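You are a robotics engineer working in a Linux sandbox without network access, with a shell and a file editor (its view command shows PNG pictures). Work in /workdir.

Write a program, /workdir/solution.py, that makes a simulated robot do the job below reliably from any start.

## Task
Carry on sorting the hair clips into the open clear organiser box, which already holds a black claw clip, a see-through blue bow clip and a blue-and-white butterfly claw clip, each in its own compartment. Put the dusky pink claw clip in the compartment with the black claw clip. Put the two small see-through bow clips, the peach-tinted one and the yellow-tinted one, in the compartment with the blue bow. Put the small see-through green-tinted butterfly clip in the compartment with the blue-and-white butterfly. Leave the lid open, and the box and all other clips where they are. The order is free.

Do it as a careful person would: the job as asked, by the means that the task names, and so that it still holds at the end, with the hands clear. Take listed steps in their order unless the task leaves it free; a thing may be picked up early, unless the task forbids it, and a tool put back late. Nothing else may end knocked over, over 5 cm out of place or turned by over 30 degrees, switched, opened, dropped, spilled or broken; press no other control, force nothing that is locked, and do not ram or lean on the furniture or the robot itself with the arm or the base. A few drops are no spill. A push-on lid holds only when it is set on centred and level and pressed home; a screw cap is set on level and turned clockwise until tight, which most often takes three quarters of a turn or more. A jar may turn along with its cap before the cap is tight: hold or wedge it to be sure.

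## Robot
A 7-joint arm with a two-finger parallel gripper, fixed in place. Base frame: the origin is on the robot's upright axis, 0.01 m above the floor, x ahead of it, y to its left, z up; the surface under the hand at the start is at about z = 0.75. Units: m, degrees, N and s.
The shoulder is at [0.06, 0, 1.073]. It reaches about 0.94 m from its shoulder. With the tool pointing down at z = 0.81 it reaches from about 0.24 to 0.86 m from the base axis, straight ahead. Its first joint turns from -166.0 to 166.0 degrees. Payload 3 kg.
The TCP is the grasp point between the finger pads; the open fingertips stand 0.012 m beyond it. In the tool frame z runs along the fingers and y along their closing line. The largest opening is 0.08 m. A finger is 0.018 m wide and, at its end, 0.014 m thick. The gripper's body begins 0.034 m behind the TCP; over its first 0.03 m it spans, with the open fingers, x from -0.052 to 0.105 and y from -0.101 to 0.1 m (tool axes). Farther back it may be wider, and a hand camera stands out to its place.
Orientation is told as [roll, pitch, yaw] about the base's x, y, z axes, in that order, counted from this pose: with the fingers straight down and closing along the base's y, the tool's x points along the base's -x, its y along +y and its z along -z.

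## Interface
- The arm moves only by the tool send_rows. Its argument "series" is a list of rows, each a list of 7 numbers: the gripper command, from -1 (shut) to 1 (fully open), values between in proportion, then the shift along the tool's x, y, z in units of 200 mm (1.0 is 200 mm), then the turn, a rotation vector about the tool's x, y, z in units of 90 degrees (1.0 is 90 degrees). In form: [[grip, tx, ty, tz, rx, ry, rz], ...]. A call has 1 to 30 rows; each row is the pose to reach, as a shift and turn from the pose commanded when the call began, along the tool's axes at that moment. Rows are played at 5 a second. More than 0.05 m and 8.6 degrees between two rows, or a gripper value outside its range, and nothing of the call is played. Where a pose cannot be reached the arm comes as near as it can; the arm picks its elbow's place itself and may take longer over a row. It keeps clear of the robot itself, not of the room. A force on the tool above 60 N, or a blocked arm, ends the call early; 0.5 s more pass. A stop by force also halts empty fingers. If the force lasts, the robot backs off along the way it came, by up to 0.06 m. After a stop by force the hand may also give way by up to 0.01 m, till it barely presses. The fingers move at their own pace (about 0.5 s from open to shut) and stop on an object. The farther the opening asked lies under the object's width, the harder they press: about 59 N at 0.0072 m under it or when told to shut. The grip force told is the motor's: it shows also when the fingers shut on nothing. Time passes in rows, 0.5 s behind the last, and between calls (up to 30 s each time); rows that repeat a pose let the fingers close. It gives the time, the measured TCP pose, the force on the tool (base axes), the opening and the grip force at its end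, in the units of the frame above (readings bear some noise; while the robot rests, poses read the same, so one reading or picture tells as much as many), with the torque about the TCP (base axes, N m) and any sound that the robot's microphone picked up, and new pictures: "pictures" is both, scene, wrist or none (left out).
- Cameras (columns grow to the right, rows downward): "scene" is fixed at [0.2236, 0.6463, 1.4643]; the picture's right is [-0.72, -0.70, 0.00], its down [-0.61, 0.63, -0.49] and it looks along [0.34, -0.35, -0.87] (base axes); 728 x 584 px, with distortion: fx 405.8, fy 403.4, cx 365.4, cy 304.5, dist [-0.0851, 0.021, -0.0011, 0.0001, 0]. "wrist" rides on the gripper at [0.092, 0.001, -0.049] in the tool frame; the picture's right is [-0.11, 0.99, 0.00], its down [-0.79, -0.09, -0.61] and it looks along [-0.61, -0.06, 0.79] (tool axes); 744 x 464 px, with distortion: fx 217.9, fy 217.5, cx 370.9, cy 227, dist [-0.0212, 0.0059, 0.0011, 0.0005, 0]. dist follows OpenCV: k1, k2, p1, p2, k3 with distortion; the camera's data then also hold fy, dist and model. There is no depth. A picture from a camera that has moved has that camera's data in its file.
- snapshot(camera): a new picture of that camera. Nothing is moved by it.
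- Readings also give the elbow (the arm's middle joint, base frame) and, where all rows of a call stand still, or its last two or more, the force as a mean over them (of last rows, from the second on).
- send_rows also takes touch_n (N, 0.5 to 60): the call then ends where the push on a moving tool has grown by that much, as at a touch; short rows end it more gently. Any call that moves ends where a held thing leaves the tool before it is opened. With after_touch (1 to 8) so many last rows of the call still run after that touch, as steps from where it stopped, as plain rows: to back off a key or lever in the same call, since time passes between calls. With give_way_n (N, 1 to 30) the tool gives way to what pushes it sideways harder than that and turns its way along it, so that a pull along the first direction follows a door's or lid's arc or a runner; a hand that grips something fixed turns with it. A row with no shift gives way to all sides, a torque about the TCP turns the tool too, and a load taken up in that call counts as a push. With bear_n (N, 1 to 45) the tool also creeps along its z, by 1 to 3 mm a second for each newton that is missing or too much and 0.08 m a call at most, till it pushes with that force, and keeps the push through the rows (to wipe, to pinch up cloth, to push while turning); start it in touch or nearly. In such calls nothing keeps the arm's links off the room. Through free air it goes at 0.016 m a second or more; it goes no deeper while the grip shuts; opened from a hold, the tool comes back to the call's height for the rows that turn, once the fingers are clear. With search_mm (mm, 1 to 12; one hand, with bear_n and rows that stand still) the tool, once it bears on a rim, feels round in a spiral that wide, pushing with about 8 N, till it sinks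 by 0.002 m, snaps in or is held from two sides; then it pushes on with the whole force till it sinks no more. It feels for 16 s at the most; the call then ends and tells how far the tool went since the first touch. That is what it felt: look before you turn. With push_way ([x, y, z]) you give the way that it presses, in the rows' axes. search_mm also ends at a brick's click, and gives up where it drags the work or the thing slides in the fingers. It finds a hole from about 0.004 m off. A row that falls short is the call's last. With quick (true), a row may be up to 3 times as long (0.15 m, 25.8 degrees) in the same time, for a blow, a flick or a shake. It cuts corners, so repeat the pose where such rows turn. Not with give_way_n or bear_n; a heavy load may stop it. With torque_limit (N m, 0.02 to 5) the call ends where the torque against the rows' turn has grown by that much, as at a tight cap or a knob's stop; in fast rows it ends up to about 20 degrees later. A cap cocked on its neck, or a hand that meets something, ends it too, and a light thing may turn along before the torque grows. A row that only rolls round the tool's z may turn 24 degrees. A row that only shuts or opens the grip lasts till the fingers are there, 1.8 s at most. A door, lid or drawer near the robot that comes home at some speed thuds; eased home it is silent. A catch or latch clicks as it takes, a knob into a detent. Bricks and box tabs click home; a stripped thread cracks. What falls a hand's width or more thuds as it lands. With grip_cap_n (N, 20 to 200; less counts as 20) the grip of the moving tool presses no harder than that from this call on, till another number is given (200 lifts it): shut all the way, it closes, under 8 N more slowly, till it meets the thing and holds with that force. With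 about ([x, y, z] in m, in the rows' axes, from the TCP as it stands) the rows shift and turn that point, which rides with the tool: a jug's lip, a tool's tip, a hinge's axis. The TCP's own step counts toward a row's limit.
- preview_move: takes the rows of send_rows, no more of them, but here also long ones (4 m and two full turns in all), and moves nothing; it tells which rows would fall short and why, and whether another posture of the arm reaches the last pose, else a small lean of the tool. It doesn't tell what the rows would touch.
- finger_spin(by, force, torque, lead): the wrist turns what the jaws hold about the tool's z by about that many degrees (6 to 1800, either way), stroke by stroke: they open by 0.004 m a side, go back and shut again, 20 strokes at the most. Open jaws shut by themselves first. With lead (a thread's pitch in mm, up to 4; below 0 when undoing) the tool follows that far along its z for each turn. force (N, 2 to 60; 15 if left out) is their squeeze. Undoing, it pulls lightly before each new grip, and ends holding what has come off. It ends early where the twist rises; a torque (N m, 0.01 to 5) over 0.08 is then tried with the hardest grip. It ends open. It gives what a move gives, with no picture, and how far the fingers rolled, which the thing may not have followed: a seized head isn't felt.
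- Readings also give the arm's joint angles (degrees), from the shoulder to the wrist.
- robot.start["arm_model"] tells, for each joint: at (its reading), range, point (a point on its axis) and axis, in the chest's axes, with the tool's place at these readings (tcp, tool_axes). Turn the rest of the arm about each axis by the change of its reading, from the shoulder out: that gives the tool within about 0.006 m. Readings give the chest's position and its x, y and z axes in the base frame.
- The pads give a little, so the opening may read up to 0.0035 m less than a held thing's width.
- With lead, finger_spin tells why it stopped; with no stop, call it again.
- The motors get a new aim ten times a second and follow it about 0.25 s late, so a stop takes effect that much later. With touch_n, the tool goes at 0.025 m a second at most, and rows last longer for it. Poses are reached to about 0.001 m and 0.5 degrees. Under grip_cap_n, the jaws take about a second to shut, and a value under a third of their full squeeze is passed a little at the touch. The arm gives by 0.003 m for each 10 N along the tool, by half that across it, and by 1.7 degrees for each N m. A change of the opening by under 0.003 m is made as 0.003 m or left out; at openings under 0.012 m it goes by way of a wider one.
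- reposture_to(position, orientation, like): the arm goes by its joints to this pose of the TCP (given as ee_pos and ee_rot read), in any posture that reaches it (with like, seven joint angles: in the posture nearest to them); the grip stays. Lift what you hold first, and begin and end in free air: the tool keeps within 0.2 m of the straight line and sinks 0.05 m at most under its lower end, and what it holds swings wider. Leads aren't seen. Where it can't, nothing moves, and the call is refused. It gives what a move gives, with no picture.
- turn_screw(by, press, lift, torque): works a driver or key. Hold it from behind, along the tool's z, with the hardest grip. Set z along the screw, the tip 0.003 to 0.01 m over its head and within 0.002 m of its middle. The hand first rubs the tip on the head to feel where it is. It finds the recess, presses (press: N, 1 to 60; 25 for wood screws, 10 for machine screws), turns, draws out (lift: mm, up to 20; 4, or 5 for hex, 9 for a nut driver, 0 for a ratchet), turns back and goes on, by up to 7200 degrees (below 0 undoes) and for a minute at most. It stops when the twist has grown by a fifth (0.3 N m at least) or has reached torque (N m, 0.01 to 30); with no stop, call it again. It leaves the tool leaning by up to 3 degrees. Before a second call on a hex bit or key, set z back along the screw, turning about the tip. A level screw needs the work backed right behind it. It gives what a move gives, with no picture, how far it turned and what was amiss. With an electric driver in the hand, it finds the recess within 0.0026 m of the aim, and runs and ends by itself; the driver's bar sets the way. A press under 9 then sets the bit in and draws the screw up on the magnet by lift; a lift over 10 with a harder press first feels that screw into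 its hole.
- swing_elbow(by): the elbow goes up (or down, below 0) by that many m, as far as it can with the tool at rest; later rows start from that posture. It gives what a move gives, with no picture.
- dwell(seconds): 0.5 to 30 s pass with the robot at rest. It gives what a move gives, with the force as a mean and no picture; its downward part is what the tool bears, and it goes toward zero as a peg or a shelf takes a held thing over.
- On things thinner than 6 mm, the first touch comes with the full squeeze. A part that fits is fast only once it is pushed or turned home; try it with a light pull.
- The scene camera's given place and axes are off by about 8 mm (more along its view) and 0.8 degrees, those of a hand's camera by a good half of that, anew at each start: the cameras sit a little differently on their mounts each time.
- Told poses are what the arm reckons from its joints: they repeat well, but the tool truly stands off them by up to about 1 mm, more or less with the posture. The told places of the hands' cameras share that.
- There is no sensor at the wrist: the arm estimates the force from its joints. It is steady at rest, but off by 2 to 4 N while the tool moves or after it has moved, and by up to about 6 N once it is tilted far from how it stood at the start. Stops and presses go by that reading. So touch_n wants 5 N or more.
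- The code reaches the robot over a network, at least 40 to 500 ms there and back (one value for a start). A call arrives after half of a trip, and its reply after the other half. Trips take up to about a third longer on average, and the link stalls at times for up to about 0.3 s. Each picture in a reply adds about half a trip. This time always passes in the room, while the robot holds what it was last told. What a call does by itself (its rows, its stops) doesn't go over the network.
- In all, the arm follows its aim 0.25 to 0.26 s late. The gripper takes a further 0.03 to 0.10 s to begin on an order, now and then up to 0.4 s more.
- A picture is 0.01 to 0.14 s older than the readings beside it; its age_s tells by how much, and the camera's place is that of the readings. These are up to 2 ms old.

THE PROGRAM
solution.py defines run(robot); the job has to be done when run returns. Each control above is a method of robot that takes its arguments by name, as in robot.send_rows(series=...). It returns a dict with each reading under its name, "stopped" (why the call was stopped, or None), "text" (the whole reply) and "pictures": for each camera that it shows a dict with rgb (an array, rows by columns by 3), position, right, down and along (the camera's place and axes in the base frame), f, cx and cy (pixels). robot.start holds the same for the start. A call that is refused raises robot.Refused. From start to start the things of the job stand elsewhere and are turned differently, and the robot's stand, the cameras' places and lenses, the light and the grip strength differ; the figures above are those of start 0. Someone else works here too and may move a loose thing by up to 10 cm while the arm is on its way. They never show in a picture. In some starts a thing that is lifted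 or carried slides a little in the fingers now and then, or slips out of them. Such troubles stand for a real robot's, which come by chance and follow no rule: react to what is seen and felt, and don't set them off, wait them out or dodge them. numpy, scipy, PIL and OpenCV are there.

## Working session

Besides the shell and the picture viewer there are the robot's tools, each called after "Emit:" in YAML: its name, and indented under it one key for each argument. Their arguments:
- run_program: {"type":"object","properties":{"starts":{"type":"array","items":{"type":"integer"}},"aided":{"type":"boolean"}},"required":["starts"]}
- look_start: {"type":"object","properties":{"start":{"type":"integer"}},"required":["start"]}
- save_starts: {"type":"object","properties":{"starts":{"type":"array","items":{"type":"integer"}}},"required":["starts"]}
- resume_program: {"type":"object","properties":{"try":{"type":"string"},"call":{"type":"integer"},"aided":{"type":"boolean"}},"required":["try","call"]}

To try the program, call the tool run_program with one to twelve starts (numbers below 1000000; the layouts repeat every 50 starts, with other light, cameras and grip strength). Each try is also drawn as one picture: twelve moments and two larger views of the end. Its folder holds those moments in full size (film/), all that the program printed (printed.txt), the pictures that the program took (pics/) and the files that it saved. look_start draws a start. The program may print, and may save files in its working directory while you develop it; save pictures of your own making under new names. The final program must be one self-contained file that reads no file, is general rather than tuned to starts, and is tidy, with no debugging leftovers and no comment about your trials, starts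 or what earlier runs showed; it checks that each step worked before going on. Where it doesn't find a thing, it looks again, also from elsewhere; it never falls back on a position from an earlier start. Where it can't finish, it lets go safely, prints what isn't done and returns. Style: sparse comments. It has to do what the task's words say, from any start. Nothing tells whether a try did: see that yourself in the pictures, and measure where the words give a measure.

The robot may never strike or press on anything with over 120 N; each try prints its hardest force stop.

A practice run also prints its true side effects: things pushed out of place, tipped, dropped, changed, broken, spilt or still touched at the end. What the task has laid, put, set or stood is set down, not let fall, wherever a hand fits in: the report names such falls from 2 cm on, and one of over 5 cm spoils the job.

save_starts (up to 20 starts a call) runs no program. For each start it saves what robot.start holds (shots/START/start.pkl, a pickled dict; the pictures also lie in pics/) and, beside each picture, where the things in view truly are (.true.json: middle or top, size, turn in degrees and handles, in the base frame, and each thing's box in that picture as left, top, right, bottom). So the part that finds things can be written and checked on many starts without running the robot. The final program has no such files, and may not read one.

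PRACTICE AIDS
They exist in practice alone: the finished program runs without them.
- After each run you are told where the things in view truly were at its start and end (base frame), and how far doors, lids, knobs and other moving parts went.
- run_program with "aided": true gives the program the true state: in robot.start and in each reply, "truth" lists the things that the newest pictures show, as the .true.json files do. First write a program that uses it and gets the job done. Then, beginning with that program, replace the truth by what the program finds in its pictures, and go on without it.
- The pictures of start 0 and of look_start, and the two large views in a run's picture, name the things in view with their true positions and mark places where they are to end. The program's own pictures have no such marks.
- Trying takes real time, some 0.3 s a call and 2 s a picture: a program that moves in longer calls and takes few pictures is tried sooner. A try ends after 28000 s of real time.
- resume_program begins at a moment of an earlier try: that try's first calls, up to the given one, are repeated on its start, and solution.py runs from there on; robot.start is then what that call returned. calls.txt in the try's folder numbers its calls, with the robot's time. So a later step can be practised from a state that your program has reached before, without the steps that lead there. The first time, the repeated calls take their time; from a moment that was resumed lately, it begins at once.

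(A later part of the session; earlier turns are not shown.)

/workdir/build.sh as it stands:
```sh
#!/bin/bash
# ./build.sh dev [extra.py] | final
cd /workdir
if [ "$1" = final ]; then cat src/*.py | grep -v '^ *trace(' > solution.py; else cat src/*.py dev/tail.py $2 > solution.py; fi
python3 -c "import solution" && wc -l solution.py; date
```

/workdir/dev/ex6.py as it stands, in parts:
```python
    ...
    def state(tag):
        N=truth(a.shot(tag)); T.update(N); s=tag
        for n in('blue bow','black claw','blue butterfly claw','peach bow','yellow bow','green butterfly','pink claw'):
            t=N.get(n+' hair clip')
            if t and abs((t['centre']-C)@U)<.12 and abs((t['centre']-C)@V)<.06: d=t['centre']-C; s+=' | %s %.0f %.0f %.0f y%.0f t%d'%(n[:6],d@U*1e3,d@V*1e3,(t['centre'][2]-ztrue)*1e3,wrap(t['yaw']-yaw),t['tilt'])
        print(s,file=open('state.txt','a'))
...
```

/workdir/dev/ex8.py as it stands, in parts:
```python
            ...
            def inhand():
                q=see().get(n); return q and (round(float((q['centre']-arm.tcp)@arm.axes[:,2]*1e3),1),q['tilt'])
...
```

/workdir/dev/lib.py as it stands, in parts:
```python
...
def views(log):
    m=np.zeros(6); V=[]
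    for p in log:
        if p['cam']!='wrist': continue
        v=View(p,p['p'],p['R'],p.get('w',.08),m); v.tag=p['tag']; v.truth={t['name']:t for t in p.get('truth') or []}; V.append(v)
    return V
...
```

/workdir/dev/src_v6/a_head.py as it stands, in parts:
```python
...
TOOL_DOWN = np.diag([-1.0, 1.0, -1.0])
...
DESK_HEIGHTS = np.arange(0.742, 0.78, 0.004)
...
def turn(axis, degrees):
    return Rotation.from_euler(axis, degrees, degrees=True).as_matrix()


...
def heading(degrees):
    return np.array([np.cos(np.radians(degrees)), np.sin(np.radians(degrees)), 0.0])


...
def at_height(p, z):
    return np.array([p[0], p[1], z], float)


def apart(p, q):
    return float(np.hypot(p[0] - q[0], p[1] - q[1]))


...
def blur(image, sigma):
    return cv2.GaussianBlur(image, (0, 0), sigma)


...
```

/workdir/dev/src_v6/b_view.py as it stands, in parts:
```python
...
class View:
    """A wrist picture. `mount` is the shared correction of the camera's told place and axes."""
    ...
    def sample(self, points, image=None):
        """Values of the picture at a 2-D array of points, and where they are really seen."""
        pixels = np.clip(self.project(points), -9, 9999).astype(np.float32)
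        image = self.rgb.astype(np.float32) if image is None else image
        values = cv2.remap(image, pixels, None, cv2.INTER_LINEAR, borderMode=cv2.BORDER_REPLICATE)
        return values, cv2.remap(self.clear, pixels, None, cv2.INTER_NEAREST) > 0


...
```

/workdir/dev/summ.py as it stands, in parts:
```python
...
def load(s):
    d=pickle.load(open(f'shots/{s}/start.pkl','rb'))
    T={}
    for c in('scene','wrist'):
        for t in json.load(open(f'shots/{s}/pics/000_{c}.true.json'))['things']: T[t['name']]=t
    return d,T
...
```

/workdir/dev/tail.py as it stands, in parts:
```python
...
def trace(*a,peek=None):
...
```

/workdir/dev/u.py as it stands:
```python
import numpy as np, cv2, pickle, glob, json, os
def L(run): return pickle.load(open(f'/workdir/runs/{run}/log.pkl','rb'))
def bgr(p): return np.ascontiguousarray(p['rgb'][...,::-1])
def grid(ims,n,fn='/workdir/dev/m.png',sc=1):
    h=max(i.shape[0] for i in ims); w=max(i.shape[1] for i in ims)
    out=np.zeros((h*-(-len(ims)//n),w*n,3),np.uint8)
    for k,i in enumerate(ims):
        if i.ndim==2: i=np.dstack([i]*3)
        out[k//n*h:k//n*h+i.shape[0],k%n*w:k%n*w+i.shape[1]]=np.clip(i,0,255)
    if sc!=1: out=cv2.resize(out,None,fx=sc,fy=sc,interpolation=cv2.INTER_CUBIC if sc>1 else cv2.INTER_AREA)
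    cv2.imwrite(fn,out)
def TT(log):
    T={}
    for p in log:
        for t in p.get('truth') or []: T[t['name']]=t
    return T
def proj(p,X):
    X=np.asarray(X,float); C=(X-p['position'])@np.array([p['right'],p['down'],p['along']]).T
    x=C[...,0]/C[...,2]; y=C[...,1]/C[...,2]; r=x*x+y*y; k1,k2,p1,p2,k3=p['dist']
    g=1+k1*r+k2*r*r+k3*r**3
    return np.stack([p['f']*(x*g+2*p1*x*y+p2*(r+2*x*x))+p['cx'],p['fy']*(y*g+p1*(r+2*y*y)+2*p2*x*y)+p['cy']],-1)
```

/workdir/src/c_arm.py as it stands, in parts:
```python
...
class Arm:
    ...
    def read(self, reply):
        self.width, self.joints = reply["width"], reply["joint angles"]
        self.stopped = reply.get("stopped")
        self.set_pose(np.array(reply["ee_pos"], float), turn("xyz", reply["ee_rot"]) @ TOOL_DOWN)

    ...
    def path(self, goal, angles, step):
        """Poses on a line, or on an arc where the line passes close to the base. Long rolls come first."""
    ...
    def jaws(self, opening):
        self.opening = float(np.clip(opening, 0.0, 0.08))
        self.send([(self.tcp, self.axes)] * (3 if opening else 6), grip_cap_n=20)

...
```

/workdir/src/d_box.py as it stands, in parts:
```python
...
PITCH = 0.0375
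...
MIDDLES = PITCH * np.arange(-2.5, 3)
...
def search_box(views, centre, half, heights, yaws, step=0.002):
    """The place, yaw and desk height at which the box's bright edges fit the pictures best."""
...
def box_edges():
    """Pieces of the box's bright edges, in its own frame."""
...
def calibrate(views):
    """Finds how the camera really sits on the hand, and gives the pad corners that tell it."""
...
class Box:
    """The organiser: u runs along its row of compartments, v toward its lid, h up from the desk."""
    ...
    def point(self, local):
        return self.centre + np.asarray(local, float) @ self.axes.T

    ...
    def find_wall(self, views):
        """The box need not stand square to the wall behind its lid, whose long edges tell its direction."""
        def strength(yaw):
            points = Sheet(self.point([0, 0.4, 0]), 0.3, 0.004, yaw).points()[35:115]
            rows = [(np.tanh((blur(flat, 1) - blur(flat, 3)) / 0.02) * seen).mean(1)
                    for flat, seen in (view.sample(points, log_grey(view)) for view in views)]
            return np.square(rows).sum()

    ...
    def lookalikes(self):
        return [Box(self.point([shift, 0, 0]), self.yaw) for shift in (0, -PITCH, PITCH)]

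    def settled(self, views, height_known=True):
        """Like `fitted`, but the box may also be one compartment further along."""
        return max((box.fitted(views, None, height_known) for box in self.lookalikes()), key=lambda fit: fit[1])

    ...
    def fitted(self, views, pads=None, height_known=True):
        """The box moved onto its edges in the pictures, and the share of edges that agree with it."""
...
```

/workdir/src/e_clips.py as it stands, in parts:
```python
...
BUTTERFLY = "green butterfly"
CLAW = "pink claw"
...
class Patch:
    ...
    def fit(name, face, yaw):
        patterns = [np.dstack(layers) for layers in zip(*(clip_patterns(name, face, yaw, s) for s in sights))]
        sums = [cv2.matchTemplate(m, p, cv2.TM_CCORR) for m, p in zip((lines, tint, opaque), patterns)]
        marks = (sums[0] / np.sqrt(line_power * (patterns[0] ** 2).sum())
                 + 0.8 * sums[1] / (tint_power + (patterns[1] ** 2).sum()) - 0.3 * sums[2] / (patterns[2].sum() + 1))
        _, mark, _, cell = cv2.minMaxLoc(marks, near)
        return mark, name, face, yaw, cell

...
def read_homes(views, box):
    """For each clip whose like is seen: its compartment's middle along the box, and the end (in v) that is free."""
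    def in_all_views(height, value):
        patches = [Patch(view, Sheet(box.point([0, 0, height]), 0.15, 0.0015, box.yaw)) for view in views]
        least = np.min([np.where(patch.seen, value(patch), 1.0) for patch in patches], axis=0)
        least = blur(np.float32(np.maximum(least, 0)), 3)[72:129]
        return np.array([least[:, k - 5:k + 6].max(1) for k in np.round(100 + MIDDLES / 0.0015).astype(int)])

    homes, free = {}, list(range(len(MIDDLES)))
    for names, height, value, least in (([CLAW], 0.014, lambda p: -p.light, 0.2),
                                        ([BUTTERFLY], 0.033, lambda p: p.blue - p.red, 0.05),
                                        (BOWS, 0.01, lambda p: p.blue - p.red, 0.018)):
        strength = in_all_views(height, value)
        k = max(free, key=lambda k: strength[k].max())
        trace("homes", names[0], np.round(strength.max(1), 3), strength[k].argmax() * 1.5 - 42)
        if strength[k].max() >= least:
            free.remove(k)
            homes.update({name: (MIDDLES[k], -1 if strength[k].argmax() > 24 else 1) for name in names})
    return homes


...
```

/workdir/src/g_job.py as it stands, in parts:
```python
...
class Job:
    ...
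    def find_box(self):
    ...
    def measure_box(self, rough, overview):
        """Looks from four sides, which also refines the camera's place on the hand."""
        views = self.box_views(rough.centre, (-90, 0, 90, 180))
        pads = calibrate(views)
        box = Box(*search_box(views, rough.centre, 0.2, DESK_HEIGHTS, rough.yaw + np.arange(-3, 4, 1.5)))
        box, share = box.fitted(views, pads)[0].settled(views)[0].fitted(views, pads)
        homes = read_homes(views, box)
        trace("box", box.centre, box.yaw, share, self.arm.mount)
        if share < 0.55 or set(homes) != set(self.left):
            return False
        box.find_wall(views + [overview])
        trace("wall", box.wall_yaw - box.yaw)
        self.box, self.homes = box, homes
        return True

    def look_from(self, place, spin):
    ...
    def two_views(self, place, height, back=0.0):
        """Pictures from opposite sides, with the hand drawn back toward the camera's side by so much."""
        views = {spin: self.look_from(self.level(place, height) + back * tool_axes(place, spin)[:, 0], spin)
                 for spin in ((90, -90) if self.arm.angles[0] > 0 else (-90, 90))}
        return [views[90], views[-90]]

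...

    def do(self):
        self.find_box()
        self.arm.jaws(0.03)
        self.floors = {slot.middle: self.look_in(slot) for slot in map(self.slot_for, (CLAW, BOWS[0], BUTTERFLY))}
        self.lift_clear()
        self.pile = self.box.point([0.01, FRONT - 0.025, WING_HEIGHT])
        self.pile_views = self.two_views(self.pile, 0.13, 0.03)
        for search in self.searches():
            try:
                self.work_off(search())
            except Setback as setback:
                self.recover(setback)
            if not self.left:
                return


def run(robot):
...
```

```bash
cd /workdir; grep 'refit\|remeas\|down\|grasp' runs/048_start318/state.txt | cut -c1-110; cd dev; cat > t67.py <<'EOF'
from lib import *
l=L('048_start316'); V=views(l); W=V[1:5]; pads=calibrate(W); print(W[0].focal,W[0].rgb.shape,W[0].mount)
rough=Box([.7128,.2297,.7536],-97.65)
b=Box(*search_box(W,rough.centre,.2,DESK_HEIGHTS,rough.yaw+np.arange(-3,4,1.5))); print(b.centre,b.yaw)
b,s=b.fitted(W,pads); print(b.centre,s)
for c in b.lookalikes():
    f,s=c.fitted(W); n=[int(v.sample(f.point(box_edges()))[1].all(1).sum()) for v in W]; print(f.centre,s,n,s*max(sum(n),60))
ims=[cv2.resize(np.where(v.clear[...,None],v.rgb,v.rgb//2+np.uint8([60,0,0])),None,fx=.8,fy=.8) for v in W]
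cv2.imwrite('/tmp/a.png',np.vstack([np.hstack(ims[:2]),np.hstack(ims[2:])])[...,::-1])
EOF
python3 t67.py
```

```text
  30 p6 refit [-0.0005 0.0005 0.0002] 0.01644 0.9444
  32 p7 refit [0.0009 -0.0006 0.0006] -0.1858 0.95
  35 p8 refit [-0.0004 0.0002 -0.0000] 0.0458 0.6
  73 p19 grasp ((14 (30 -0 0) 0.0419 True 0.03411))
  85 p19 down peach bow [0.0005 0.0002 0.0006]
  93 p21 refit [0.0007 -0.0001 0.0007] -0.009613 0.9
 113 p23 refit [0.0001 0.0007 0.0010] 0.03553 0.9048
 122 p26 grasp ((7 (89 -0 0) 0.0449 True 0.01509))
 135 p26 down yellow bow [0.0003 0.0007 0.0006]
 145 p28 refit [-0.0002 -0.0002 0.0016] -0.03324 0.8571
 163 p30 refit [-0.0003 -0.0016 0.0006] 0.3323 0.8636
 197 p39 grasp ((84 (152 16 -9) 0.0439 False 0.03549))
 216 p41 down green butterfly [-0.0000 -0.0005 0.0005]
 226 p42 set down [-0.0323 -0.0595 0.0014] 0.0308 None
 240 p44 grasp ((15 (-29 -0 0) 0.0439 True 0.03356))
 251 p44 down green butterfly [-0.0000 -0.0003 0.0007]
 264 p46 refit [-0.0006 0.0001 0.0003] -0.03943 0.6
 282 p48 refit [0.0012 -0.0085 0.0003] -2.418 0.6
 290 p51 remeasure [0.0012 -0.0085 0.0000] -2.414 0.8182
 306 p57 grasp ((0 (52 -0 0) 0.05062 True 0))
 313 p57 down pink claw [-0.0001 -0.0002 0.0002]
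 324 p59 refit [0.0002 0.0005 0.0005] 0.04865 0.9444
 344 p61 refit [-0.0006 -0.0011 0.0003] 0.4414 0.9444
[336.1 336.6] (464, 744, 3) [ 0.00741872  0.00090602 -0.00364987 -0.00081079  0.00745103  0.01474864]
[0.70294902 0.15635862 0.754     ] -97.65
[0.70242134 0.15611104 0.75446226] 0.6833333333333333
[0.70239956 0.15611875 0.75446226] 0.7 [14, 17, 12, 17] 42.0
[0.70734405 0.19329305 0.75446226] 0.7611940298507462 [17, 19, 14, 17] 51.0
[0.69738658 0.11897809 0.75446226] 0.38333333333333336 [8, 12, 6, 16] 23.0
```

View /tmp/a.png

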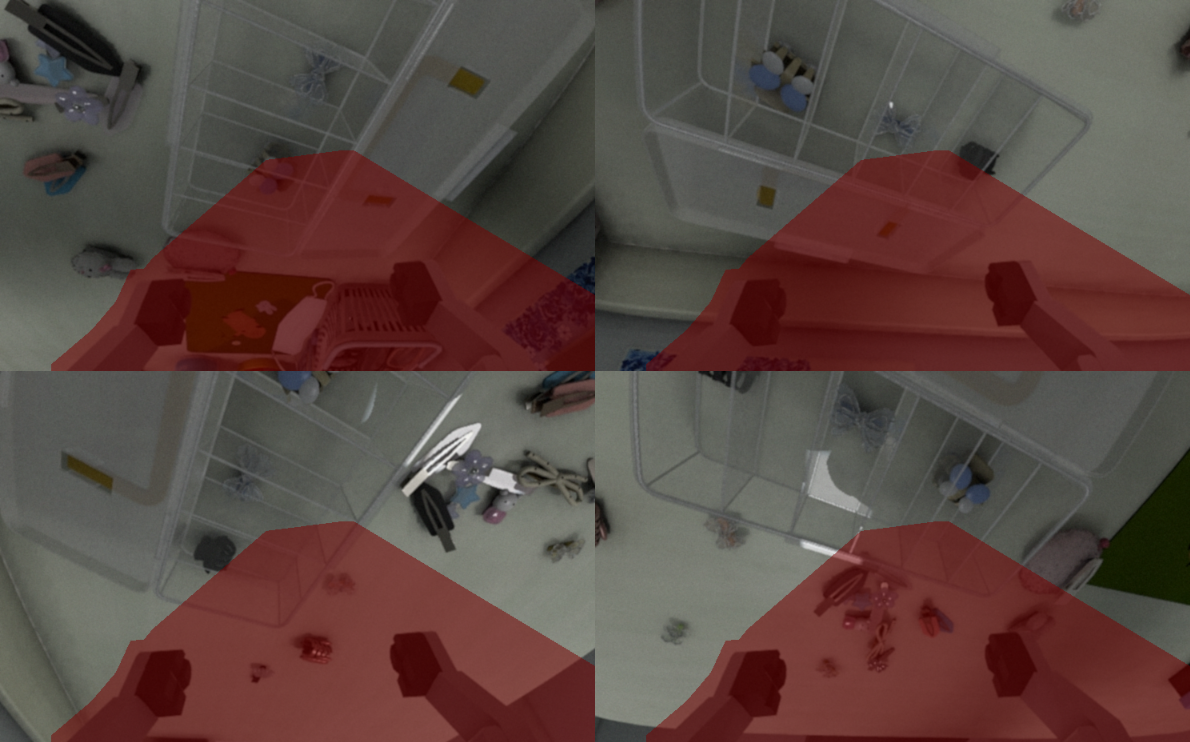

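```bash
cd /workdir; sed -n '1,66p' src/b_view.py; python3 - <<'EOF'
import glob,json,numpy as np,pickle
f=[]
for p in glob.glob('/workdir/shots/*/start.pkl'):
    w=pickle.load(open(p,'rb'))['pictures']['wrist']; f.append((round(w['f']),*w['rgb'].shape[:2]))
print(sorted(f))
EOF
```

```text
# ---------------------------------------------------------------- pictures

PAD_CORNER = np.array([0.0085, 0.0092, 0.0099])
PAD_EDGES = np.array([[[0.0085, 0.0015, 0.0099], [0.0085, 0.0082, 0.0099]],
                      [[0.0085, 0.0092, 0.0089], [0.0088, 0.0094, -0.004]],
                      [[-0.0088, 0.0075, -0.005], [-0.0088, 0.002, -0.005]]])


def finger_parts(width):
    """Corner points of convex pieces of both fingers, in the tool frame."""
    parts = []
    for side in (-1, 1):
        pad = corners((-0.009, 0.009), (0.0, 0.015), (-0.007, TIP))
        shank = np.vstack([corners((-0.009, 0.009), (0.006, 0.015), [-0.004]),
                           corners((-0.0105, 0.0105), (0.011, 0.0265), (-0.021, -0.036))])
        parts += [(part + [0, width / 2, 0]) * [1, side, 1] for part in (pad, shank)]
    return parts


def camera_pose(picture):
    axes = np.array([picture["right"], picture["down"], picture["along"]], float).T
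    return np.array(picture["position"], float), Rotation.from_matrix(axes).as_matrix()


class View:
    """A wrist picture. `mount` is the shared correction of the camera's told place and axes."""

    def __init__(self, picture, tcp, axes, width, mount):
        self.rgb = np.asarray(picture["rgb"])
        self.told_place, self.told_axes = camera_pose(picture)
        self.focal = np.array([picture["f"], picture.get("fy", picture["f"])], float)
        self.middle = np.array([picture["cx"], picture["cy"]], float)
        self.dist = np.array(picture.get("dist", np.zeros(5)), float)
        self.tcp, self.tool_axes, self.width, self.mount = tcp, axes, width, mount
        self.clear = self.clear_of_hand()

    def pose(self):
        return (self.told_place + self.told_axes @ self.mount[:3],
                self.told_axes @ Rotation.from_rotvec(self.mount[3:]).as_matrix())

    def project(self, points):
        place, axes = self.pose()
        local = (np.asarray(points) - place) @ axes
        depth = np.maximum(local[..., 2], 1e-4)
        x, y = local[..., 0] / depth, local[..., 1] / depth
        r2 = np.minimum(x * x + y * y, 6.0)
        k1, k2, p1, p2, k3 = self.dist
        gain = 1 + r2 * (k1 + r2 * (k2 + r2 * k3))
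        near = r2 < 6.0
        u = x * gain + near * (2 * p1 * x * y + p2 * (r2 + 2 * x * x))
        v = y * gain + near * (2 * p2 * x * y + p1 * (r2 + 2 * y * y))
        return np.stack([u, v], -1) * self.focal + self.middle

    def clear_of_hand(self):
        mask = np.ones(self.rgb.shape[:2], np.uint8)
        body = corners((-0.02, 0.02), (-0.102, 0.102), (-0.034, -0.06))
        for part in finger_parts(self.width) + [body]:
            pixels = self.project(self.tcp + part @ self.tool_axes.T)
            cv2.fillConvexPoly(mask, cv2.convexHull(np.clip(pixels, -9999, 9999).astype(np.int32)), 0)
        margin = int(self.focal[0] * (0.025 if self.mount.any() else 0.09))
        return cv2.erode(mask, np.ones((2 * margin + 1,) * 2, np.uint8))

    def sample(self, points, image=None):
        """Values of the picture at a 2-D array of points, and where they are really seen."""
        pixels = np.clip(self.project(points), -9, 9999).astype(np.float32)
[(196, 464, 744), (210, 464, 744), (218, 464, 744), (218, 464, 744), (222, 464, 744), (222, 464, 744), (225, 464, 744), (225, 464, 744), (227, 464, 744), (228, 464, 744), (237, 464, 744), (238, 464, 744), (238, 464, 744), (239, 464, 744), (240, 464, 744), (244, 464, 744), (247, 464, 744), (250, 464, 744), (251, 464, 744), (252, 464, 744), (263, 464, 744), (264, 464, 744), (265, 464, 744), (270, 464, 744), (272, 464, 744), (277, 464, 744), (284, 464, 744), (287, 464, 744), (299, 464, 744), (340, 464, 744)]
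```

```bash
cd /workdir/dev; cat > t68.py <<'EOF'
from lib import *
P=[('316',L('048_start316')[0])]+[(p.split('/')[-2],pickle.load(open(p,'rb'))) for p in glob.glob('/workdir/shots/*/start.pkl')]
out=[]
for n,s in P:
    if n=='316': v=views([s])[0]
    else: v=View(s['pictures']['wrist'],np.array(s['ee_pos']),turn('xyz',s['ee_rot'])@TOOL_DOWN,.08,np.zeros(6)+1e-9)
    k1,k2,_,_,k3=v.dist; r=np.linspace(0,2.45,500); rd=r*(1+k1*r**2+k2*r**4+k3*r**6); c=np.hypot(372,232)/v.focal[0]
    out.append((round(1-v.clear.mean(),2),n,round(v.focal[0]),k1,k2,k3,'corner r2 %.2f'%r[np.argmax(rd>c)]**2,'/%.2f'%c**2,'peak r2 %.2f'%r[rd.argmax()]**2))
for o in sorted(out)[::-1][:8]+sorted(out,key=lambda o:o[4])[:4]: print(*o)
EOF
python3 t68.py
```

```text
0.42 316 336 0.0225 -0.0329 0.0 corner r2 2.08 /1.70 peak r2 2.67
0.22 8 218 -0.0007 -0.0001 0.0 corner r2 4.09 /4.05 peak r2 6.00
0.2 12 340 -0.0352 -0.014 0.0 corner r2 2.39 /1.67 peak r2 3.11
0.19 16 265 0.0158 -0.0125 0.0 corner r2 3.23 /2.73 peak r2 4.40
0.17 11 252 0.0116 -0.01 0.0 corner r2 3.70 /3.03 peak r2 4.84
0.16 4 299 -0.0057 -0.0124 0.0 corner r2 2.71 /2.16 peak r2 3.88
0.16 0 218 -0.0212 0.0059 0.0 corner r2 3.99 /4.05 peak r2 6.00
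0.15 6 287 -0.0308 -0.0042 0.0 corner r2 3.16 /2.34 peak r2 5.03
0.42 316 336 0.0225 -0.0329 0.0 corner r2 2.08 /1.70 peak r2 2.67
0.13 25 263 0.0191 -0.014 0.0 corner r2 3.41 /2.77 peak r2 4.21
0.2 12 340 -0.0352 -0.014 0.0 corner r2 2.39 /1.67 peak r2 3.11
0.19 16 265 0.0158 -0.0125 0.0 corner r2 3.23 /2.73 peak r2 4.40
```

```bash
cd /workdir; cat > dev/ed.py <<'EOF'
def edit(p,*pairs):
    p='/workdir/src/'+p; s=open(p).read()
    for a,b in pairs:
        assert s.count(a)==1,a
        s=s.replace(a,b)
    open(p,'w').write(s)
EOF
cd dev; python3 - <<'EOF'
from ed import edit
edit('b_view.py',('''        self.tcp, self.tool_axes, self.width, self.mount = tcp''','''        radii = np.linspace(0, 2.45, 50)
        self.widest = radii[(radii * self.gain(radii ** 2)).argmax()] ** 2  # beyond this the lens model folds back
        self.tcp, self.tool_axes, self.width, self.mount = tcp'''),
('''    def project(self, points):
''','''    def gain(self, r2):
        k1, k2, _, _, k3 = self.dist
        return 1 + r2 * (k1 + r2 * (k2 + r2 * k3))

    def project(self, points):
'''),
('''        r2 = np.minimum(x * x + y * y, 6.0)
        k1, k2, p1, p2, k3 = self.dist
        gain = 1 + r2 * (k1 + r2 * (k2 + r2 * k3))
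        near = r2 < 6.0
''','''        r2 = np.minimum(x * x + y * y, self.widest)
        (p1, p2), gain, near = self.dist[2:4], self.gain(r2), r2 < self.widest
'''))
edit('d_box.py',('''        return [Box(self.point([shift, 0, 0]), self.yaw) for shift in (0, -PITCH, PITCH)]''','''        return [Box(self.point([k * PITCH, 0, 0]), self.yaw) for k in (0, -1, 1, -2, 2)]'''),
('may also be one compartment further','may also be a compartment or two further'))
edit('e_clips.py',('''value(patch), 1.0) for patch in patches], axis=0)
        least = blur(np.float32(np.maximum(least, 0)), 3)[72:129]''','''value(patch), np.inf) for patch in patches], axis=0)
        least = blur(np.float32(np.maximum(np.nan_to_num(least, posinf=0), 0)), 3)[72:129]'''))
EOF
cat > t69.py <<'EOF'
from lib import *
import lib
cv2.setNumThreads(1)
def job(run):
    V=views(L(run)); T={}
    for v in V[:6]: T.update(v.truth)
    c=np.mean([T[f'organiser box {k} compartment']['top'] for k in('first','third','fifth')],0); yaw=T['organiser box first compartment']['yaw']; c=at_height(c+.01875*heading(yaw),c[2]-.003)
    W=[v for v in V if v.tag=='box_views'][:4]
    if len(W)<4: return run+' none'
    pads=calibrate(W); b=Box(*search_box(W,c,.2,DESK_HEIGHTS,yaw+np.arange(-3,4,1.5))); e0=apart(b.centre,c)
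    b=b.fitted(W,pads)[0]; b,s=b.settled(W)[0].fitted(W,pads); sh=[round(x.fitted(W)[1],2) for x in b.lookalikes()]
    out=[]; lib.trace=lambda *a:out.append(a); h=read_homes(W,b)
    return f'{run} f{W[0].focal[0]:.0f} coarse {e0*1e3:.0f} fine {apart(b.centre,c)*1e3:.1f} dz {(b.centre[2]-c[2])*1e3:.1f} {np.array(sh)} '+' '.join('%d%+d'%(round(m/PITCH+2.5),e) for m,e in h.values())+' bow '+str(out[-1][2])
from multiprocessing import Pool
for s in Pool(2).map(job,[os.path.basename(d) for d in sorted(glob.glob('/workdir/runs/04[568]_*'))]+['034_start101','038_start253'],1): print(s)
EOF
timeout 570 python3 t69.py
```

```text
045_start300 f260 coarse 36 fine 0.6 dz 0.4 [0.81 0.67 0.73 0.52 0.62] 0-1 4-1 2-1 2-1 bow [0.005 0.002 0.065 0.    0.011 0.004]
046_start312 none
046_start313 f214 coarse 36 fine 0.9 dz 0.9 [0.73 0.65 0.63 0.53 0.52] 0-1 4-1 2-1 2-1 bow [0.012 0.001 0.062 0.    0.029 0.008]
046_start315 f257 coarse 38 fine 0.8 dz -0.1 [0.84 0.76 0.72 0.62 0.59] 0-1 4-1 2-1 2-1 bow [0.002 0.002 0.03  0.002 0.02  0.016]
046_start321 f258 coarse 0 fine 0.4 dz 0.3 [0.86 0.73 0.72 0.6  0.58] 0-1 4-1 2-1 2-1 bow [0.01  0.003 0.064 0.001 0.013 0.006]
046_start322 f234 coarse 36 fine 0.9 dz 0.3 [0.71 0.63 0.63 0.55 0.55] 0-1 4-1 2-1 2-1 bow [0.004 0.001 0.06  0.001 0.028 0.049]
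046_start327 f210 coarse 38 fine 0.9 dz -0.0 [0.89 0.75 0.77 0.62 0.59] 0-1 4-1 2-1 2-1 bow [0.003 0.002 0.052 0.004 0.025 0.006]
046_start336 f244 coarse 2 fine 1.0 dz 0.0 [0.76 0.64 0.73 0.51 0.63] 0-1 4-1 2-1 2-1 bow [0.008 0.001 0.062 0.001 0.013 0.005]
046_start357 f220 coarse 36 fine 0.8 dz -0.3 [0.8  0.69 0.71 0.57 0.61] 0-1 4-1 2-1 2-1 bow [0.002 0.002 0.048 0.001 0.01  0.007]
048_start316 f336 coarse 38 fine 0.8 dz -0.6 [0.78 0.66 0.71 0.52 0.59] 0-1 4-1 2-1 2-1 bow [0.012 0.001 0.066 0.    0.032 0.01 ]
048_start318 f297 coarse 36 fine 1.0 dz 0.1 [0.82 0.77 0.7  0.64 0.58] 0-1 4-1 2-1 2-1 bow [0.003 0.005 0.072 0.001 0.012 0.004]
034_start101 none
038_start253 f245 coarse 0 fine 0.8 dz 0.9 [0.88 0.76 0.74 0.62 0.61] 0-1 4-1 2-1 2-1 bow [0.015 0.004 0.075 0.001 0.037 0.014]
```

```bash
cd /workdir; cat > dev/t70.py <<'EOF'
import glob,re,numpy as np
D={'pink':[],'green':[],'peach':[]}
for f in sorted(glob.glob('/workdir/runs/*/state.txt')):
    if '048_start316' in f: continue
    seen={}
    for l in open(f):
        m=re.search(r'homes (\w+) \w+ \[(.*?)\] (\S+)',l)
        if m: seen[m[1]]=(f.split('/')[-2],np.array(m[2].split(),float),float(m[3]))
        if ' box [' in l: 
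            for k,v in seen.items(): D[k].append(v)
            break
for k,i,skip in(('pink',0,[4]),('green',4,[]),('peach',2,[0,4])):
    A=np.array([d[1] for d in D[k]]); O=np.delete(A,[i]+skip,1).max(1); print(k,len(A),'true',np.percentile(A[:,i],[0,2,10,50,100]).round(3),'other',np.percentile(O,[50,90,98,100]).round(3),'v',np.percentile([d[2] for d in D[k]],[0,5,50,100]))
    for j in np.argsort(A[:,i]/(O+1e-4))[:5]: print('  ',*D[k][j])
EOF
python3 dev/t70.py
```

```text
pink 134 true [0.467 0.491 0.533 0.636 0.97 ] other [0.116 0.144 0.154 0.156] v [15.  18.  19.5 25.5]
   035_start216 [0.541 0.016 0.154 0.063 0.083 0.016] 21.0
   037_start257 [0.482 0.018 0.13  0.105 0.115 0.027] 19.5
   016_start22 [0.471 0.012 0.119 0.109 0.067 0.008] 15.0
   035_start214 [0.531 0.007 0.132 0.072 0.1   0.016] 21.0
   026_start210 [0.496 0.026 0.123 0.068 0.046 0.006] 19.5
green 134 true [0.217 0.254 0.267 0.298 0.358] other [0.014 0.022 0.035 0.039] v [12.  12.  13.5 13.5]
   033_start101 [0.004 0.002 0.039 0.003 0.313 0.002] 13.5
   034_start101 [0.004 0.003 0.036 0.008 0.315 0.002] 13.5
   037_start254 [0.036 0.002 0.028 0.001 0.318 0.009] 12.0
   038_start253 [0.007 0.005 0.034 0.    0.333 0.005] 13.5
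   037_start258 [0.03  0.007 0.013 0.001 0.31  0.01 ] 13.5
peach 134 true [0.028 0.031 0.041 0.06  0.081] other [0.005 0.015 0.029 0.049] v [18.  18.  19.5 22.5]
   046_start322 [0.004 0.001 0.06  0.001 0.028 0.049] 19.5
   046_start315 [0.003 0.002 0.03  0.002 0.02  0.016] 18.0
   023_start125 [0.017 0.003 0.079 0.001 0.105 0.037] 19.5
   017_start125 [0.017 0.002 0.078 0.001 0.1   0.035] 19.5
   017_start107 [0.014 0.002 0.05  0.002 0.008 0.022] 19.5
```

```bash
cd /workdir/dev; python3 - <<'EOF'
from ed import edit
edit('e_clips.py',('''    homes, free = {}, list(range(len(MIDDLES)))
    for names, height, value, least in (([CLAW], 0.014, lambda p: -p.light, 0.2),
                                        ([BUTTERFLY], 0.033, lambda p: p.blue - p.red, 0.05),
''','''    homes, weights = {}, np.ones(len(MIDDLES))
    for names, height, value, least in (([BUTTERFLY], 0.033, lambda p: p.blue - p.red, 0.11),
                                        ([CLAW], 0.014, lambda p: -p.light, 0.28),
'''),
('''        k = max(free, key=lambda k: strength[k].max())
''','''        k = (weights * strength.max(1)).argmax()
'''),
('''            free.remove(k)
''','''            weights *= np.minimum(np.abs(MIDDLES - MIDDLES[k]) / (2 * PITCH), 1)  # a clip also shows next door
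'''))
edit('g_job.py',('''        box, share = box.fitted(views, pads)[0].settled(views)[0].fitted(views, pads)
        homes = read_homes(views, box)
        trace("box", box.centre, box.yaw, share, self.arm.mount)
        if share < 0.55 or set(homes) != set(self.left):
            return False
        box.find_wall(views + [overview])
        trace("wall", box.wall_yaw - box.yaw)
        self.box, self.homes = box, homes
        return True
''','''        fits = [other.fitted(views) for other in box.fitted(views, pads)[0].lookalikes()]
        for box, _ in sorted(fits, key=lambda fit: -fit[1])[:2]:
            box, share = box.fitted(views, pads)
            homes = read_homes(views, box)
            trace("box", box.centre, box.yaw, share, self.arm.mount)
            if share > 0.55 and set(homes) == set(self.left):
                box.find_wall(views + [overview])
                self.box, self.homes = box, homes
                return True
        return False
'''),
('''    def do(self):
        self.find_box()
''','''    def get_bearings(self):
        self.find_box()
'''),
('''        self.pile_views = self.two_views(self.pile, 0.13, 0.03)
        for search''','''        self.pile_views = self.two_views(self.pile, 0.13, 0.03)

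    def do(self):
        try:
            self.get_bearings()
        except Setback as setback:
            print("Trying again:", setback)
            self.arm.jaws(0.08)
            self.get_bearings()
        for search'''))
EOF
timeout 500 python3 t69.py | cut -c1-100; cd ..; grep -h -A2 ' remeasure ' runs/04[1268]*/state.txt | grep homes | awk '$4=="pink"{c=c" "substr($6,2,4)} $4=="green"{g=g" "substr($10,1,4)} END{print c; print g}'; awk '$1>262 && $1<283' runs/048_start318/moves.txt | sed 's/\] \[[^]]*\] \(None\|stop\)/] \1/' | cut -c1-110; python3 - <<'EOF'
import glob,re,numpy as np,collections
R=collections.defaultdict(list)
for f in sorted(glob.glob('/workdir/runs/0[34]*/state.txt')):
    last=None
    for l in open(f):
        m=re.search(r'lowered (\w+) \w+ \[(.*?)\] .*?inhand.*? t(\d+)',l)
        if m: last=(m[1],int(m[3]),f.split('/')[-2])
        m=re.search(r'refit \[(.*?)\] (\S+) (\S+)',l)
        if m and last: R[last[0]].append((round(float(m[1].split()[1])*1e3,1),round(float(m[2]),1),*last[1:])); last=None
for k,v in R.items(): print(k,len(v),[x for x in v if abs(x[0])>3])
EOF
```

```text
045_start300 f260 coarse 36 fine 0.6 dz 0.4 [0.81 0.67 0.73 0.52 0.62] 4-1 0-1 2-1 2-1 bow [0.005 0.
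046_start312 none
046_start313 f214 coarse 36 fine 0.9 dz 0.9 [0.73 0.65 0.63 0.53 0.52] 4-1 0-1 2-1 2-1 bow [0.012 0.
046_start315 f257 coarse 38 fine 0.8 dz -0.1 [0.84 0.76 0.72 0.62 0.59] 4-1 0-1 2-1 2-1 bow [0.002 0
046_start321 f258 coarse 0 fine 0.4 dz 0.3 [0.86 0.73 0.72 0.6  0.58] 4-1 0-1 2-1 2-1 bow [0.01  0.0
046_start322 f234 coarse 36 fine 0.9 dz 0.3 [0.71 0.63 0.63 0.55 0.55] 4-1 0-1 2-1 2-1 bow [0.004 0.
046_start327 f210 coarse 38 fine 0.9 dz -0.0 [0.89 0.75 0.77 0.62 0.59] 4-1 0-1 2-1 2-1 bow [0.003 0
046_start336 f244 coarse 2 fine 1.0 dz 0.0 [0.76 0.64 0.73 0.51 0.63] 4-1 0-1 2-1 2-1 bow [0.008 0.0
046_start357 f220 coarse 36 fine 0.8 dz -0.3 [0.8  0.69 0.71 0.57 0.61] 4-1 0-1 2-1 2-1 bow [0.002 0
048_start316 f336 coarse 38 fine 0.8 dz -0.6 [0.78 0.66 0.71 0.52 0.59] 4-1 0-1 2-1 2-1 bow [0.012 0
048_start318 f297 coarse 36 fine 1.0 dz 0.1 [0.82 0.77 0.7  0.64 0.58] 4-1 0-1 2-1 2-1 bow [0.003 0.
034_start101 none
038_start253 f245 coarse 0 fine 0.8 dz 0.9 [0.88 0.76 0.74 0.62 0.61] 4-1 0-1 2-1 2-1 bow [0.015 0.0
 0.78 0.73 0.75 0.75 0.75 0.68 0.67 0.68 0.65 0.66 0.66 0.66 0.65 0.68 0.84 0.61
 0.31 0.31 0.30 0.30 0.29 0.28 0.28 0.28 0.29 0.31 0.30 0.32 0.32 0.32 0.30 0.36
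262.5 2 [0.7106, 0.3357, 0.8416] 0.0308 [-0.7, 0.4, -0.1] None None
264.1 4 [0.7726, 0.4142, 0.8422] 0.0308 [-1.1, 1.0, 1.5] None None
265.8 1 [0.7713, 0.4137, 0.8419] 0.0308 [-0.1, 1.6, 1.5] None None
269.0 13 [0.7725, 0.4133, 0.8178] 0.0308 [0.2, 1.4, 2.3] None None
270.4 3 [0.7723, 0.4129, 0.8165] 0.0339 [0.0, 0.8, 0.4] None None
271.3 1 [0.772, 0.4131, 0.8237] 0.0339 [0.0, -0.1, 0.6] None None
274.1 6 [0.7721, 0.4131, 0.8237] 0.0 [-0.1, 0.2, 0.7] None None
275.6 3 [0.7721, 0.4131, 0.8237] 0.0339 [-0.1, -0.1, 0.7] None None
276.6 2 [0.7719, 0.4131, 0.8426] 0.0339 [-0.4, 0.8, 0.2] None None
279.4 6 [0.772, 0.4131, 0.8426] 0.0 [-0.5, 0.9, 0.4] None None
280.9 3 [0.772, 0.4131, 0.8426] 0.03 [-0.4, 0.9, 0.4] None None
281.7 1 [0.7719, 0.4138, 0.8422] 0.03 [0.0, 1.2, 0.5] None None
peach 50 []
green 56 [(-6.4, -1.9, 11, '035_start218'), (-4.2, -1.3, 0, '035_start219'), (-8.7, 0.7, 0, '036_start213'), (-3.4, 0.3, 0, '036_start213'), (3.1, -2.0, 48, '036_start213'), (-5.5, -1.5, 0, '046_start313'), (-8.5, -2.4, 11, '048_start318')]
yellow 54 []
pink 55 [(-4.7, 1.9, 104, '036_start226'), (3.2, 2.7, 114, '041_start286')]
```

```bash
cd /workdir; ./build.sh final; cp solution.py dev/final_v4.py; ./build.sh dev
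```

```text
1304 solution.py
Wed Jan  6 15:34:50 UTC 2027
1370 solution.py
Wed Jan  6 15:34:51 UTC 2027
```

Emit:
run_program:
  starts: [316,326,328,329,330,331,332,333,334,335,337,338]
  aided: true

```text
start 316: the program ran to its end; ended at 377 s after 220 calls; force stops 0; side effects: none; picture: runs/049_start316/film.png
truly, at the start (base frame, m): pink claw hair clip middle [0.608, 0.434, 0.761], turned -16.0 degrees; organiser box first compartment top [0.724, 0.324, 0.758], turned -97.0 degrees; peach bow hair clip middle [0.622, 0.33, 0.761], turned 21.0 degrees; organiser box third compartment top [0.715, 0.25, 0.758], turned -97.0 degrees; green butterfly hair clip middle [0.472, 0.39, 0.761], turned -23.0 degrees; organiser box fifth compartment top [0.706, 0.175, 0.758], turned -97.0 degrees; yellow bow hair clip middle [0.433, 0.222, 0.761], turned -145.0 degrees; silver bow hair clip middle [0.468, 0.161, 0.762], turned -23.0 degrees; pink bear hair clip middle [0.537, 0.208, 0.762], turned -85.0 degrees; cream spotted bow hair clip middle [0.513, 0.175, 0.763], turned 2.0 degrees; cream spotted bow hair clip jaw middle [0.509, 0.176, 0.757], turned to -0.0 degrees (shut 0.0, open 24.0); black flat hair clip jaw middle [0.581, 0.236, 0.77], turned to -0.0 degrees (shut 0.0, open 26.0); blue star hair clip middle [0.574, 0.217, 0.761], turned -96.0 degrees; long pale pink hair clip middle [0.559, 0.19, 0.761], turned 5.0 degrees; black flat hair clip middle [0.586, 0.231, 0.764], turned -35.0 degrees; blue star hair clip jaw middle [0.571, 0.218, 0.756], turned to -0.0 degrees (shut 0.0, open 24.0)
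truly, at the end (base frame, m): pink claw hair clip middle [0.715, 0.325, 0.764], turned -7.0 degrees; organiser box first compartment top [0.724, 0.326, 0.758], turned -97.0 degrees; peach bow hair clip middle [0.705, 0.253, 0.764], turned -34.0 degrees; organiser box third compartment top [0.715, 0.251, 0.758], turned -97.0 degrees; green butterfly hair clip middle [0.677, 0.179, 0.762], turned -154.0 degrees; organiser box fifth compartment top [0.706, 0.177, 0.758], turned -97.0 degrees; yellow bow hair clip middle [0.702, 0.252, 0.775], turned -163.0 degrees; pink claw hair clip jaw middle [0.715, 0.328, 0.777], turned to -0.0 degrees (shut 0.0, open 52.0); black claw hair clip jaw middle [0.751, 0.322, 0.772], turned to -0.0 degrees (shut 0.0, open 52.0); black claw hair clip middle [0.749, 0.322, 0.763], turned -99.0 degrees; blue bow hair clip middle [0.735, 0.25, 0.77], turned -105.0 degrees; clear organiser box middle [0.709, 0.233, 0.782], turned -97.0 degrees; yellow box handle middle [0.792, 0.223, 0.786], turned to 0.3 degrees (shut 0.0, open 90.0); organiser box lid middle [0.816, 0.219, 0.786], turned to 194.0 degrees (shut 0.0, open 194.0); blue butterfly claw hair clip jaw middle [0.72, 0.174, 0.781], turned to -0.0 degrees (shut 0.0, open 52.0); blue butterfly claw hair clip middle [0.72, 0.174, 0.767], turned -117.0 degrees
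truly, parts that move: cream spotted bow hair clip jaw turns from 0 (shut) to 24 (open) degrees: -0 at the start, -0 to -0 on the way, -0 at the end; black flat hair clip jaw turns from 0 (shut) to 26 (open) degrees: -0 at the start, -0 to -0 on the way, -0 at the end; blue star hair clip jaw turns from 0 (shut) to 24 (open) degrees: -0 at the start, -0 to -0 on the way, -0 at the end; blue butterfly claw hair clip jaw turns from 0 (shut) to 52 (open) degrees: -0 at the start, -0 to -0 on the way, -0 at the end; pink plush hair clip jaw turns from 0 (shut) to 24 (open) degrees: -0 at the start, -0 to -0 on the way, -0 at the end; frosted flat hair clip jaw turns from 0 (shut) to 26 (open) degrees: -0 at the start, -0 to -0 on the way, -0 at the end; yellow box handle turns from 0 (shut) to 90 (open) degrees: 0.3 at the start, 0.3 to 0.3 on the way, 0.3 at the end; organiser box lid turns from 0 (shut) to 194 (open) degrees: 194 at the start, 194 to 194 on the way, 194 at the end

start 326: the program ran to its end; ended at 354 s after 164 calls; force stops 0; side effects: green butterfly hair clip was let fall 2 cm into its place; picture: runs/049_start326/film.png
truly, at the start (base frame, m): pink claw hair clip middle [0.652, 0.079, 0.772], turned -17.0 degrees; organiser box first compartment top [0.702, -0.009, 0.769], turned -78.0 degrees; peach bow hair clip middle [0.583, 0.258, 0.773], turned 155.0 degrees; organiser box third compartment top [0.718, -0.083, 0.769], turned -78.0 degrees; green butterfly hair clip middle [0.683, 0.182, 0.773], turned -151.0 degrees; organiser box fifth compartment top [0.733, -0.156, 0.769], turned -78.0 degrees; yellow bow hair clip middle [0.696, 0.346, 0.773], turned -29.0 degrees; silver bow hair clip middle [0.465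, -0.122, 0.773], turned -2.0 degrees; pink bear hair clip middle [0.539, -0.115, 0.774], turned -88.0 degrees; cream spotted bow hair clip middle [0.513, -0.148, 0.775], turned 2.0 degrees; cream spotted bow hair clip jaw middle [0.509, -0.146, 0.769], turned to -0.0 degrees (shut 0.0, open 24.0); black flat hair clip jaw middle [0.581, -0.09, 0.782], turned to -0.0 degrees (shut 0.0, open 26.0); blue star hair clip middle [0.574, -0.108, 0.773], turned -98.0 degrees; black flat hair clip middle [0.587, -0.095, 0.777], turned -36.0 degrees; long pale pink hair clip middle [0.56, -0.135, 0.772], turned 2.0 degrees; long pale pink hair clip jaw middle [0.559, -0.135, 0.767], turned to -0.0 degrees (shut 0.0, open 24.0)
truly, at the end (base frame, m): pink claw hair clip middle [0.694, -0.012, 0.775], turned 12.0 degrees; organiser box first compartment top [0.701, -0.009, 0.769], turned -78.0 degrees; peach bow hair clip middle [0.709, -0.082, 0.776], turned -142.0 degrees; organiser box third compartment top [0.717, -0.083, 0.769], turned -78.0 degrees; green butterfly hair clip middle [0.719, -0.159, 0.775], turned -121.0 degrees; organiser box fifth compartment top [0.732, -0.156, 0.769], turned -78.0 degrees; yellow bow hair clip middle [0.714, -0.084, 0.787], turned 2.0 degrees; pink claw hair clip jaw middle [0.693, -0.01, 0.789], turned to -0.0 degrees (shut 0.0, open 52.0); black claw hair clip jaw middle [0.728, -0.004, 0.784], turned to -0.0 degrees (shut 0.0, open 52.0); black claw hair clip middle [0.726, -0.004, 0.775], turned -80.0 degrees; yellow bow hair clip jaw middle [0.714, -0.079, 0.783], turned to -0.0 degrees (shut 0.0, open 24.0); blue bow hair clip middle [0.736, -0.077, 0.782], turned -88.0 degrees; clear organiser box middle [0.718, -0.102, 0.794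], turned -78.0 degrees; yellow box handle middle [0.799, -0.085, 0.797], turned to 0.4 degrees (shut 0.0, open 90.0); organiser box lid middle [0.823, -0.08, 0.798], turned to 194.0 degrees (shut 0.0, open 194.0); blue butterfly claw hair clip jaw middle [0.747, -0.154, 0.793], turned to -0.0 degrees (shut 0.0, open 52.0)
truly, parts that move: cream spotted bow hair clip jaw turns from 0 (shut) to 24 (open) degrees: -0 at the start, -0 to -0 on the way, -0 at the end; black flat hair clip jaw turns from 0 (shut) to 26 (open) degrees: -0 at the start, -0 to -0 on the way, -0 at the end; long pale pink hair clip jaw turns from 0 (shut) to 24 (open) degrees: -0 at the start, -0 to -0 on the way, -0 at the end; pink claw hair clip jaw turns from 0 (shut) to 52 (open) degrees: -0 at the start, -0 to -0 on the way, -0 at the end; black claw hair clip jaw turns from 0 (shut) to 52 (open) degrees: -0 at the start, -0 to -0 on the way, -0 at the end; yellow box handle turns from 0 (shut) to 90 (open) degrees: 0.3 at the start, 0.3 to 0.4 on the way, 0.4 at the end; blue bow hair clip jaw turns from 0 (shut) to 24 (open) degrees: -0 at the start, -0 to -0 on the way, -0 at the end; blue butterfly claw hair clip jaw turns from 0 (shut) to 52 (open) degrees: -0 at the start, -0 to -0 on the way, -0 at the end

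start 328: the program ran to its end; ended at 506 s after 306 calls; force stops 0; side effects: green butterfly hair clip was let fall 3 cm into its place; picture: runs/049_start328/film.png
truly, at the start (base frame, m): pink claw hair clip middle [0.729, 0.166, 0.756], turned -28.0 degrees; organiser box first compartment top [0.824, 0.047, 0.753], turned -104.0 degrees; peach bow hair clip middle [0.59, 0.311, 0.756], turned -133.0 degrees; organiser box third compartment top [0.805, -0.026, 0.753], turned -104.0 degrees; green butterfly hair clip middle [0.493, 0.111, 0.756], turned -96.0 degrees; organiser box fifth compartment top [0.786, -0.099, 0.753], turned -104.0 degrees; yellow bow hair clip middle [0.817, 0.335, 0.756], turned -73.0 degrees; white plush rabbit middle [0.615, -0.225, 0.767]; silver bow hair clip middle [0.567, -0.122, 0.757], turned 10.0 degrees; pink plush hair clip jaw middle [0.706, -0.217, 0.784], turned to -0.0 degrees (shut 0.0, open 24.0); cream spotted bow hair clip middle [0.575, -0.06, 0.759], turned -4.0 degrees; pink plush hair clip middle [0.711, -0.216, 0.78], turned -2.0 degrees; cream spotted bow hair clip jaw middle [0.571, -0.058, 0.753], turned to -0.0 degrees (shut 0.0, open 24.0); pink flat hair clip jaw middle [0.649, -0.096, 0.762], turned to -0.0 degrees (shut 0.0, open 26.0); blue flat hair clip jaw middle [0.645, -0.103, 0.755], turned to -0.0 degrees (shut 0.0, open 26.0); blue flat hair clip middle [0.638, -0.103, 0.751], turned 176.0 degrees
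truly, at the end (base frame, m): pink claw hair clip middle [0.816, 0.05, 0.771], turned -14.0 degrees; organiser box first compartment top [0.826, 0.049, 0.753], turned -105.0 degrees; peach bow hair clip middle [0.798, -0.018, 0.76], turned -175.0 degrees; organiser box third compartment top [0.806, -0.023, 0.753], turned -105.0 degrees; green butterfly hair clip middle [0.767, -0.082, 0.759], turned -16.0 degrees; organiser box fifth compartment top [0.786, -0.096, 0.753], turned -105.0 degrees; yellow bow hair clip middle [0.798, -0.011, 0.77], turned -36.0 degrees; black claw hair clip jaw middle [0.852, 0.042, 0.767], turned to -0.0 degrees (shut 0.0, open 52.0); pink claw hair clip jaw middle [0.817, 0.054, 0.758], turned to -0.0 degrees (shut 0.0, open 52.0); yellow bow hair clip jaw middle [0.796, -0.015, 0.767], turned to -0.0 degrees (shut 0.0, open 24.0); black claw hair clip middle [0.85, 0.043, 0.758], turned -107.0 degrees; blue bow hair clip middle [0.823, -0.027, 0.766], turned -109.0 degrees; clear organiser box middle [0.798, -0.04, 0.777], turned -105.0 degrees; yellow box handle middle [0.878, -0.063, 0.781], turned to 0.5 degrees (shut 0.0, open 90.0); organiser box lid middle [0.902, -0.069, 0.781], turned to 194.0 degrees (shut 0.0, open 194.0); blue butterfly claw hair clip jaw middle [0.801, -0.1, 0.776], turned to -0.0 degrees (shut 0.0, open 52.0)
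truly, parts that move: pink plush hair clip jaw turns from 0 (shut) to 24 (open) degrees: -0 at the start, -0 to -0 on the way, -0 at the end; cream spotted bow hair clip jaw turns from 0 (shut) to 24 (open) degrees: -0 at the start, -0 to -0 on the way, -0 at the end; pink flat hair clip jaw turns from 0 (shut) to 26 (open) degrees: -0 at the start, -0 to -0 on the way, -0 at the end; blue flat hair clip jaw turns from 0 (shut) to 26 (open) degrees: -0 at the start, -0 to -0 on the way, -0 at the end; pink claw hair clip jaw turns from 0 (shut) to 52 (open) degrees: -0 at the start, -0 to -0 on the way, -0 at the end; black flat hair clip jaw turns from 0 (shut) to 26 (open) degrees: -0 at the start, -0 to -0 on the way, -0 at the end; black claw hair clip jaw turns from 0 (shut) to 52 (open) degrees: -0 at the start, -0 to -0 on the way, -0 at the end; blue star hair clip jaw turns from 0 (shut) to 24 (open) degrees: -0 at the start, -0 to -0 on the way, -0 at the end
Trying again: the fingers shut on nothing
Trying again: the clip does not sit right in the fingers
Trying again: the clip has slipped out
Trying again: the clip has slipped out

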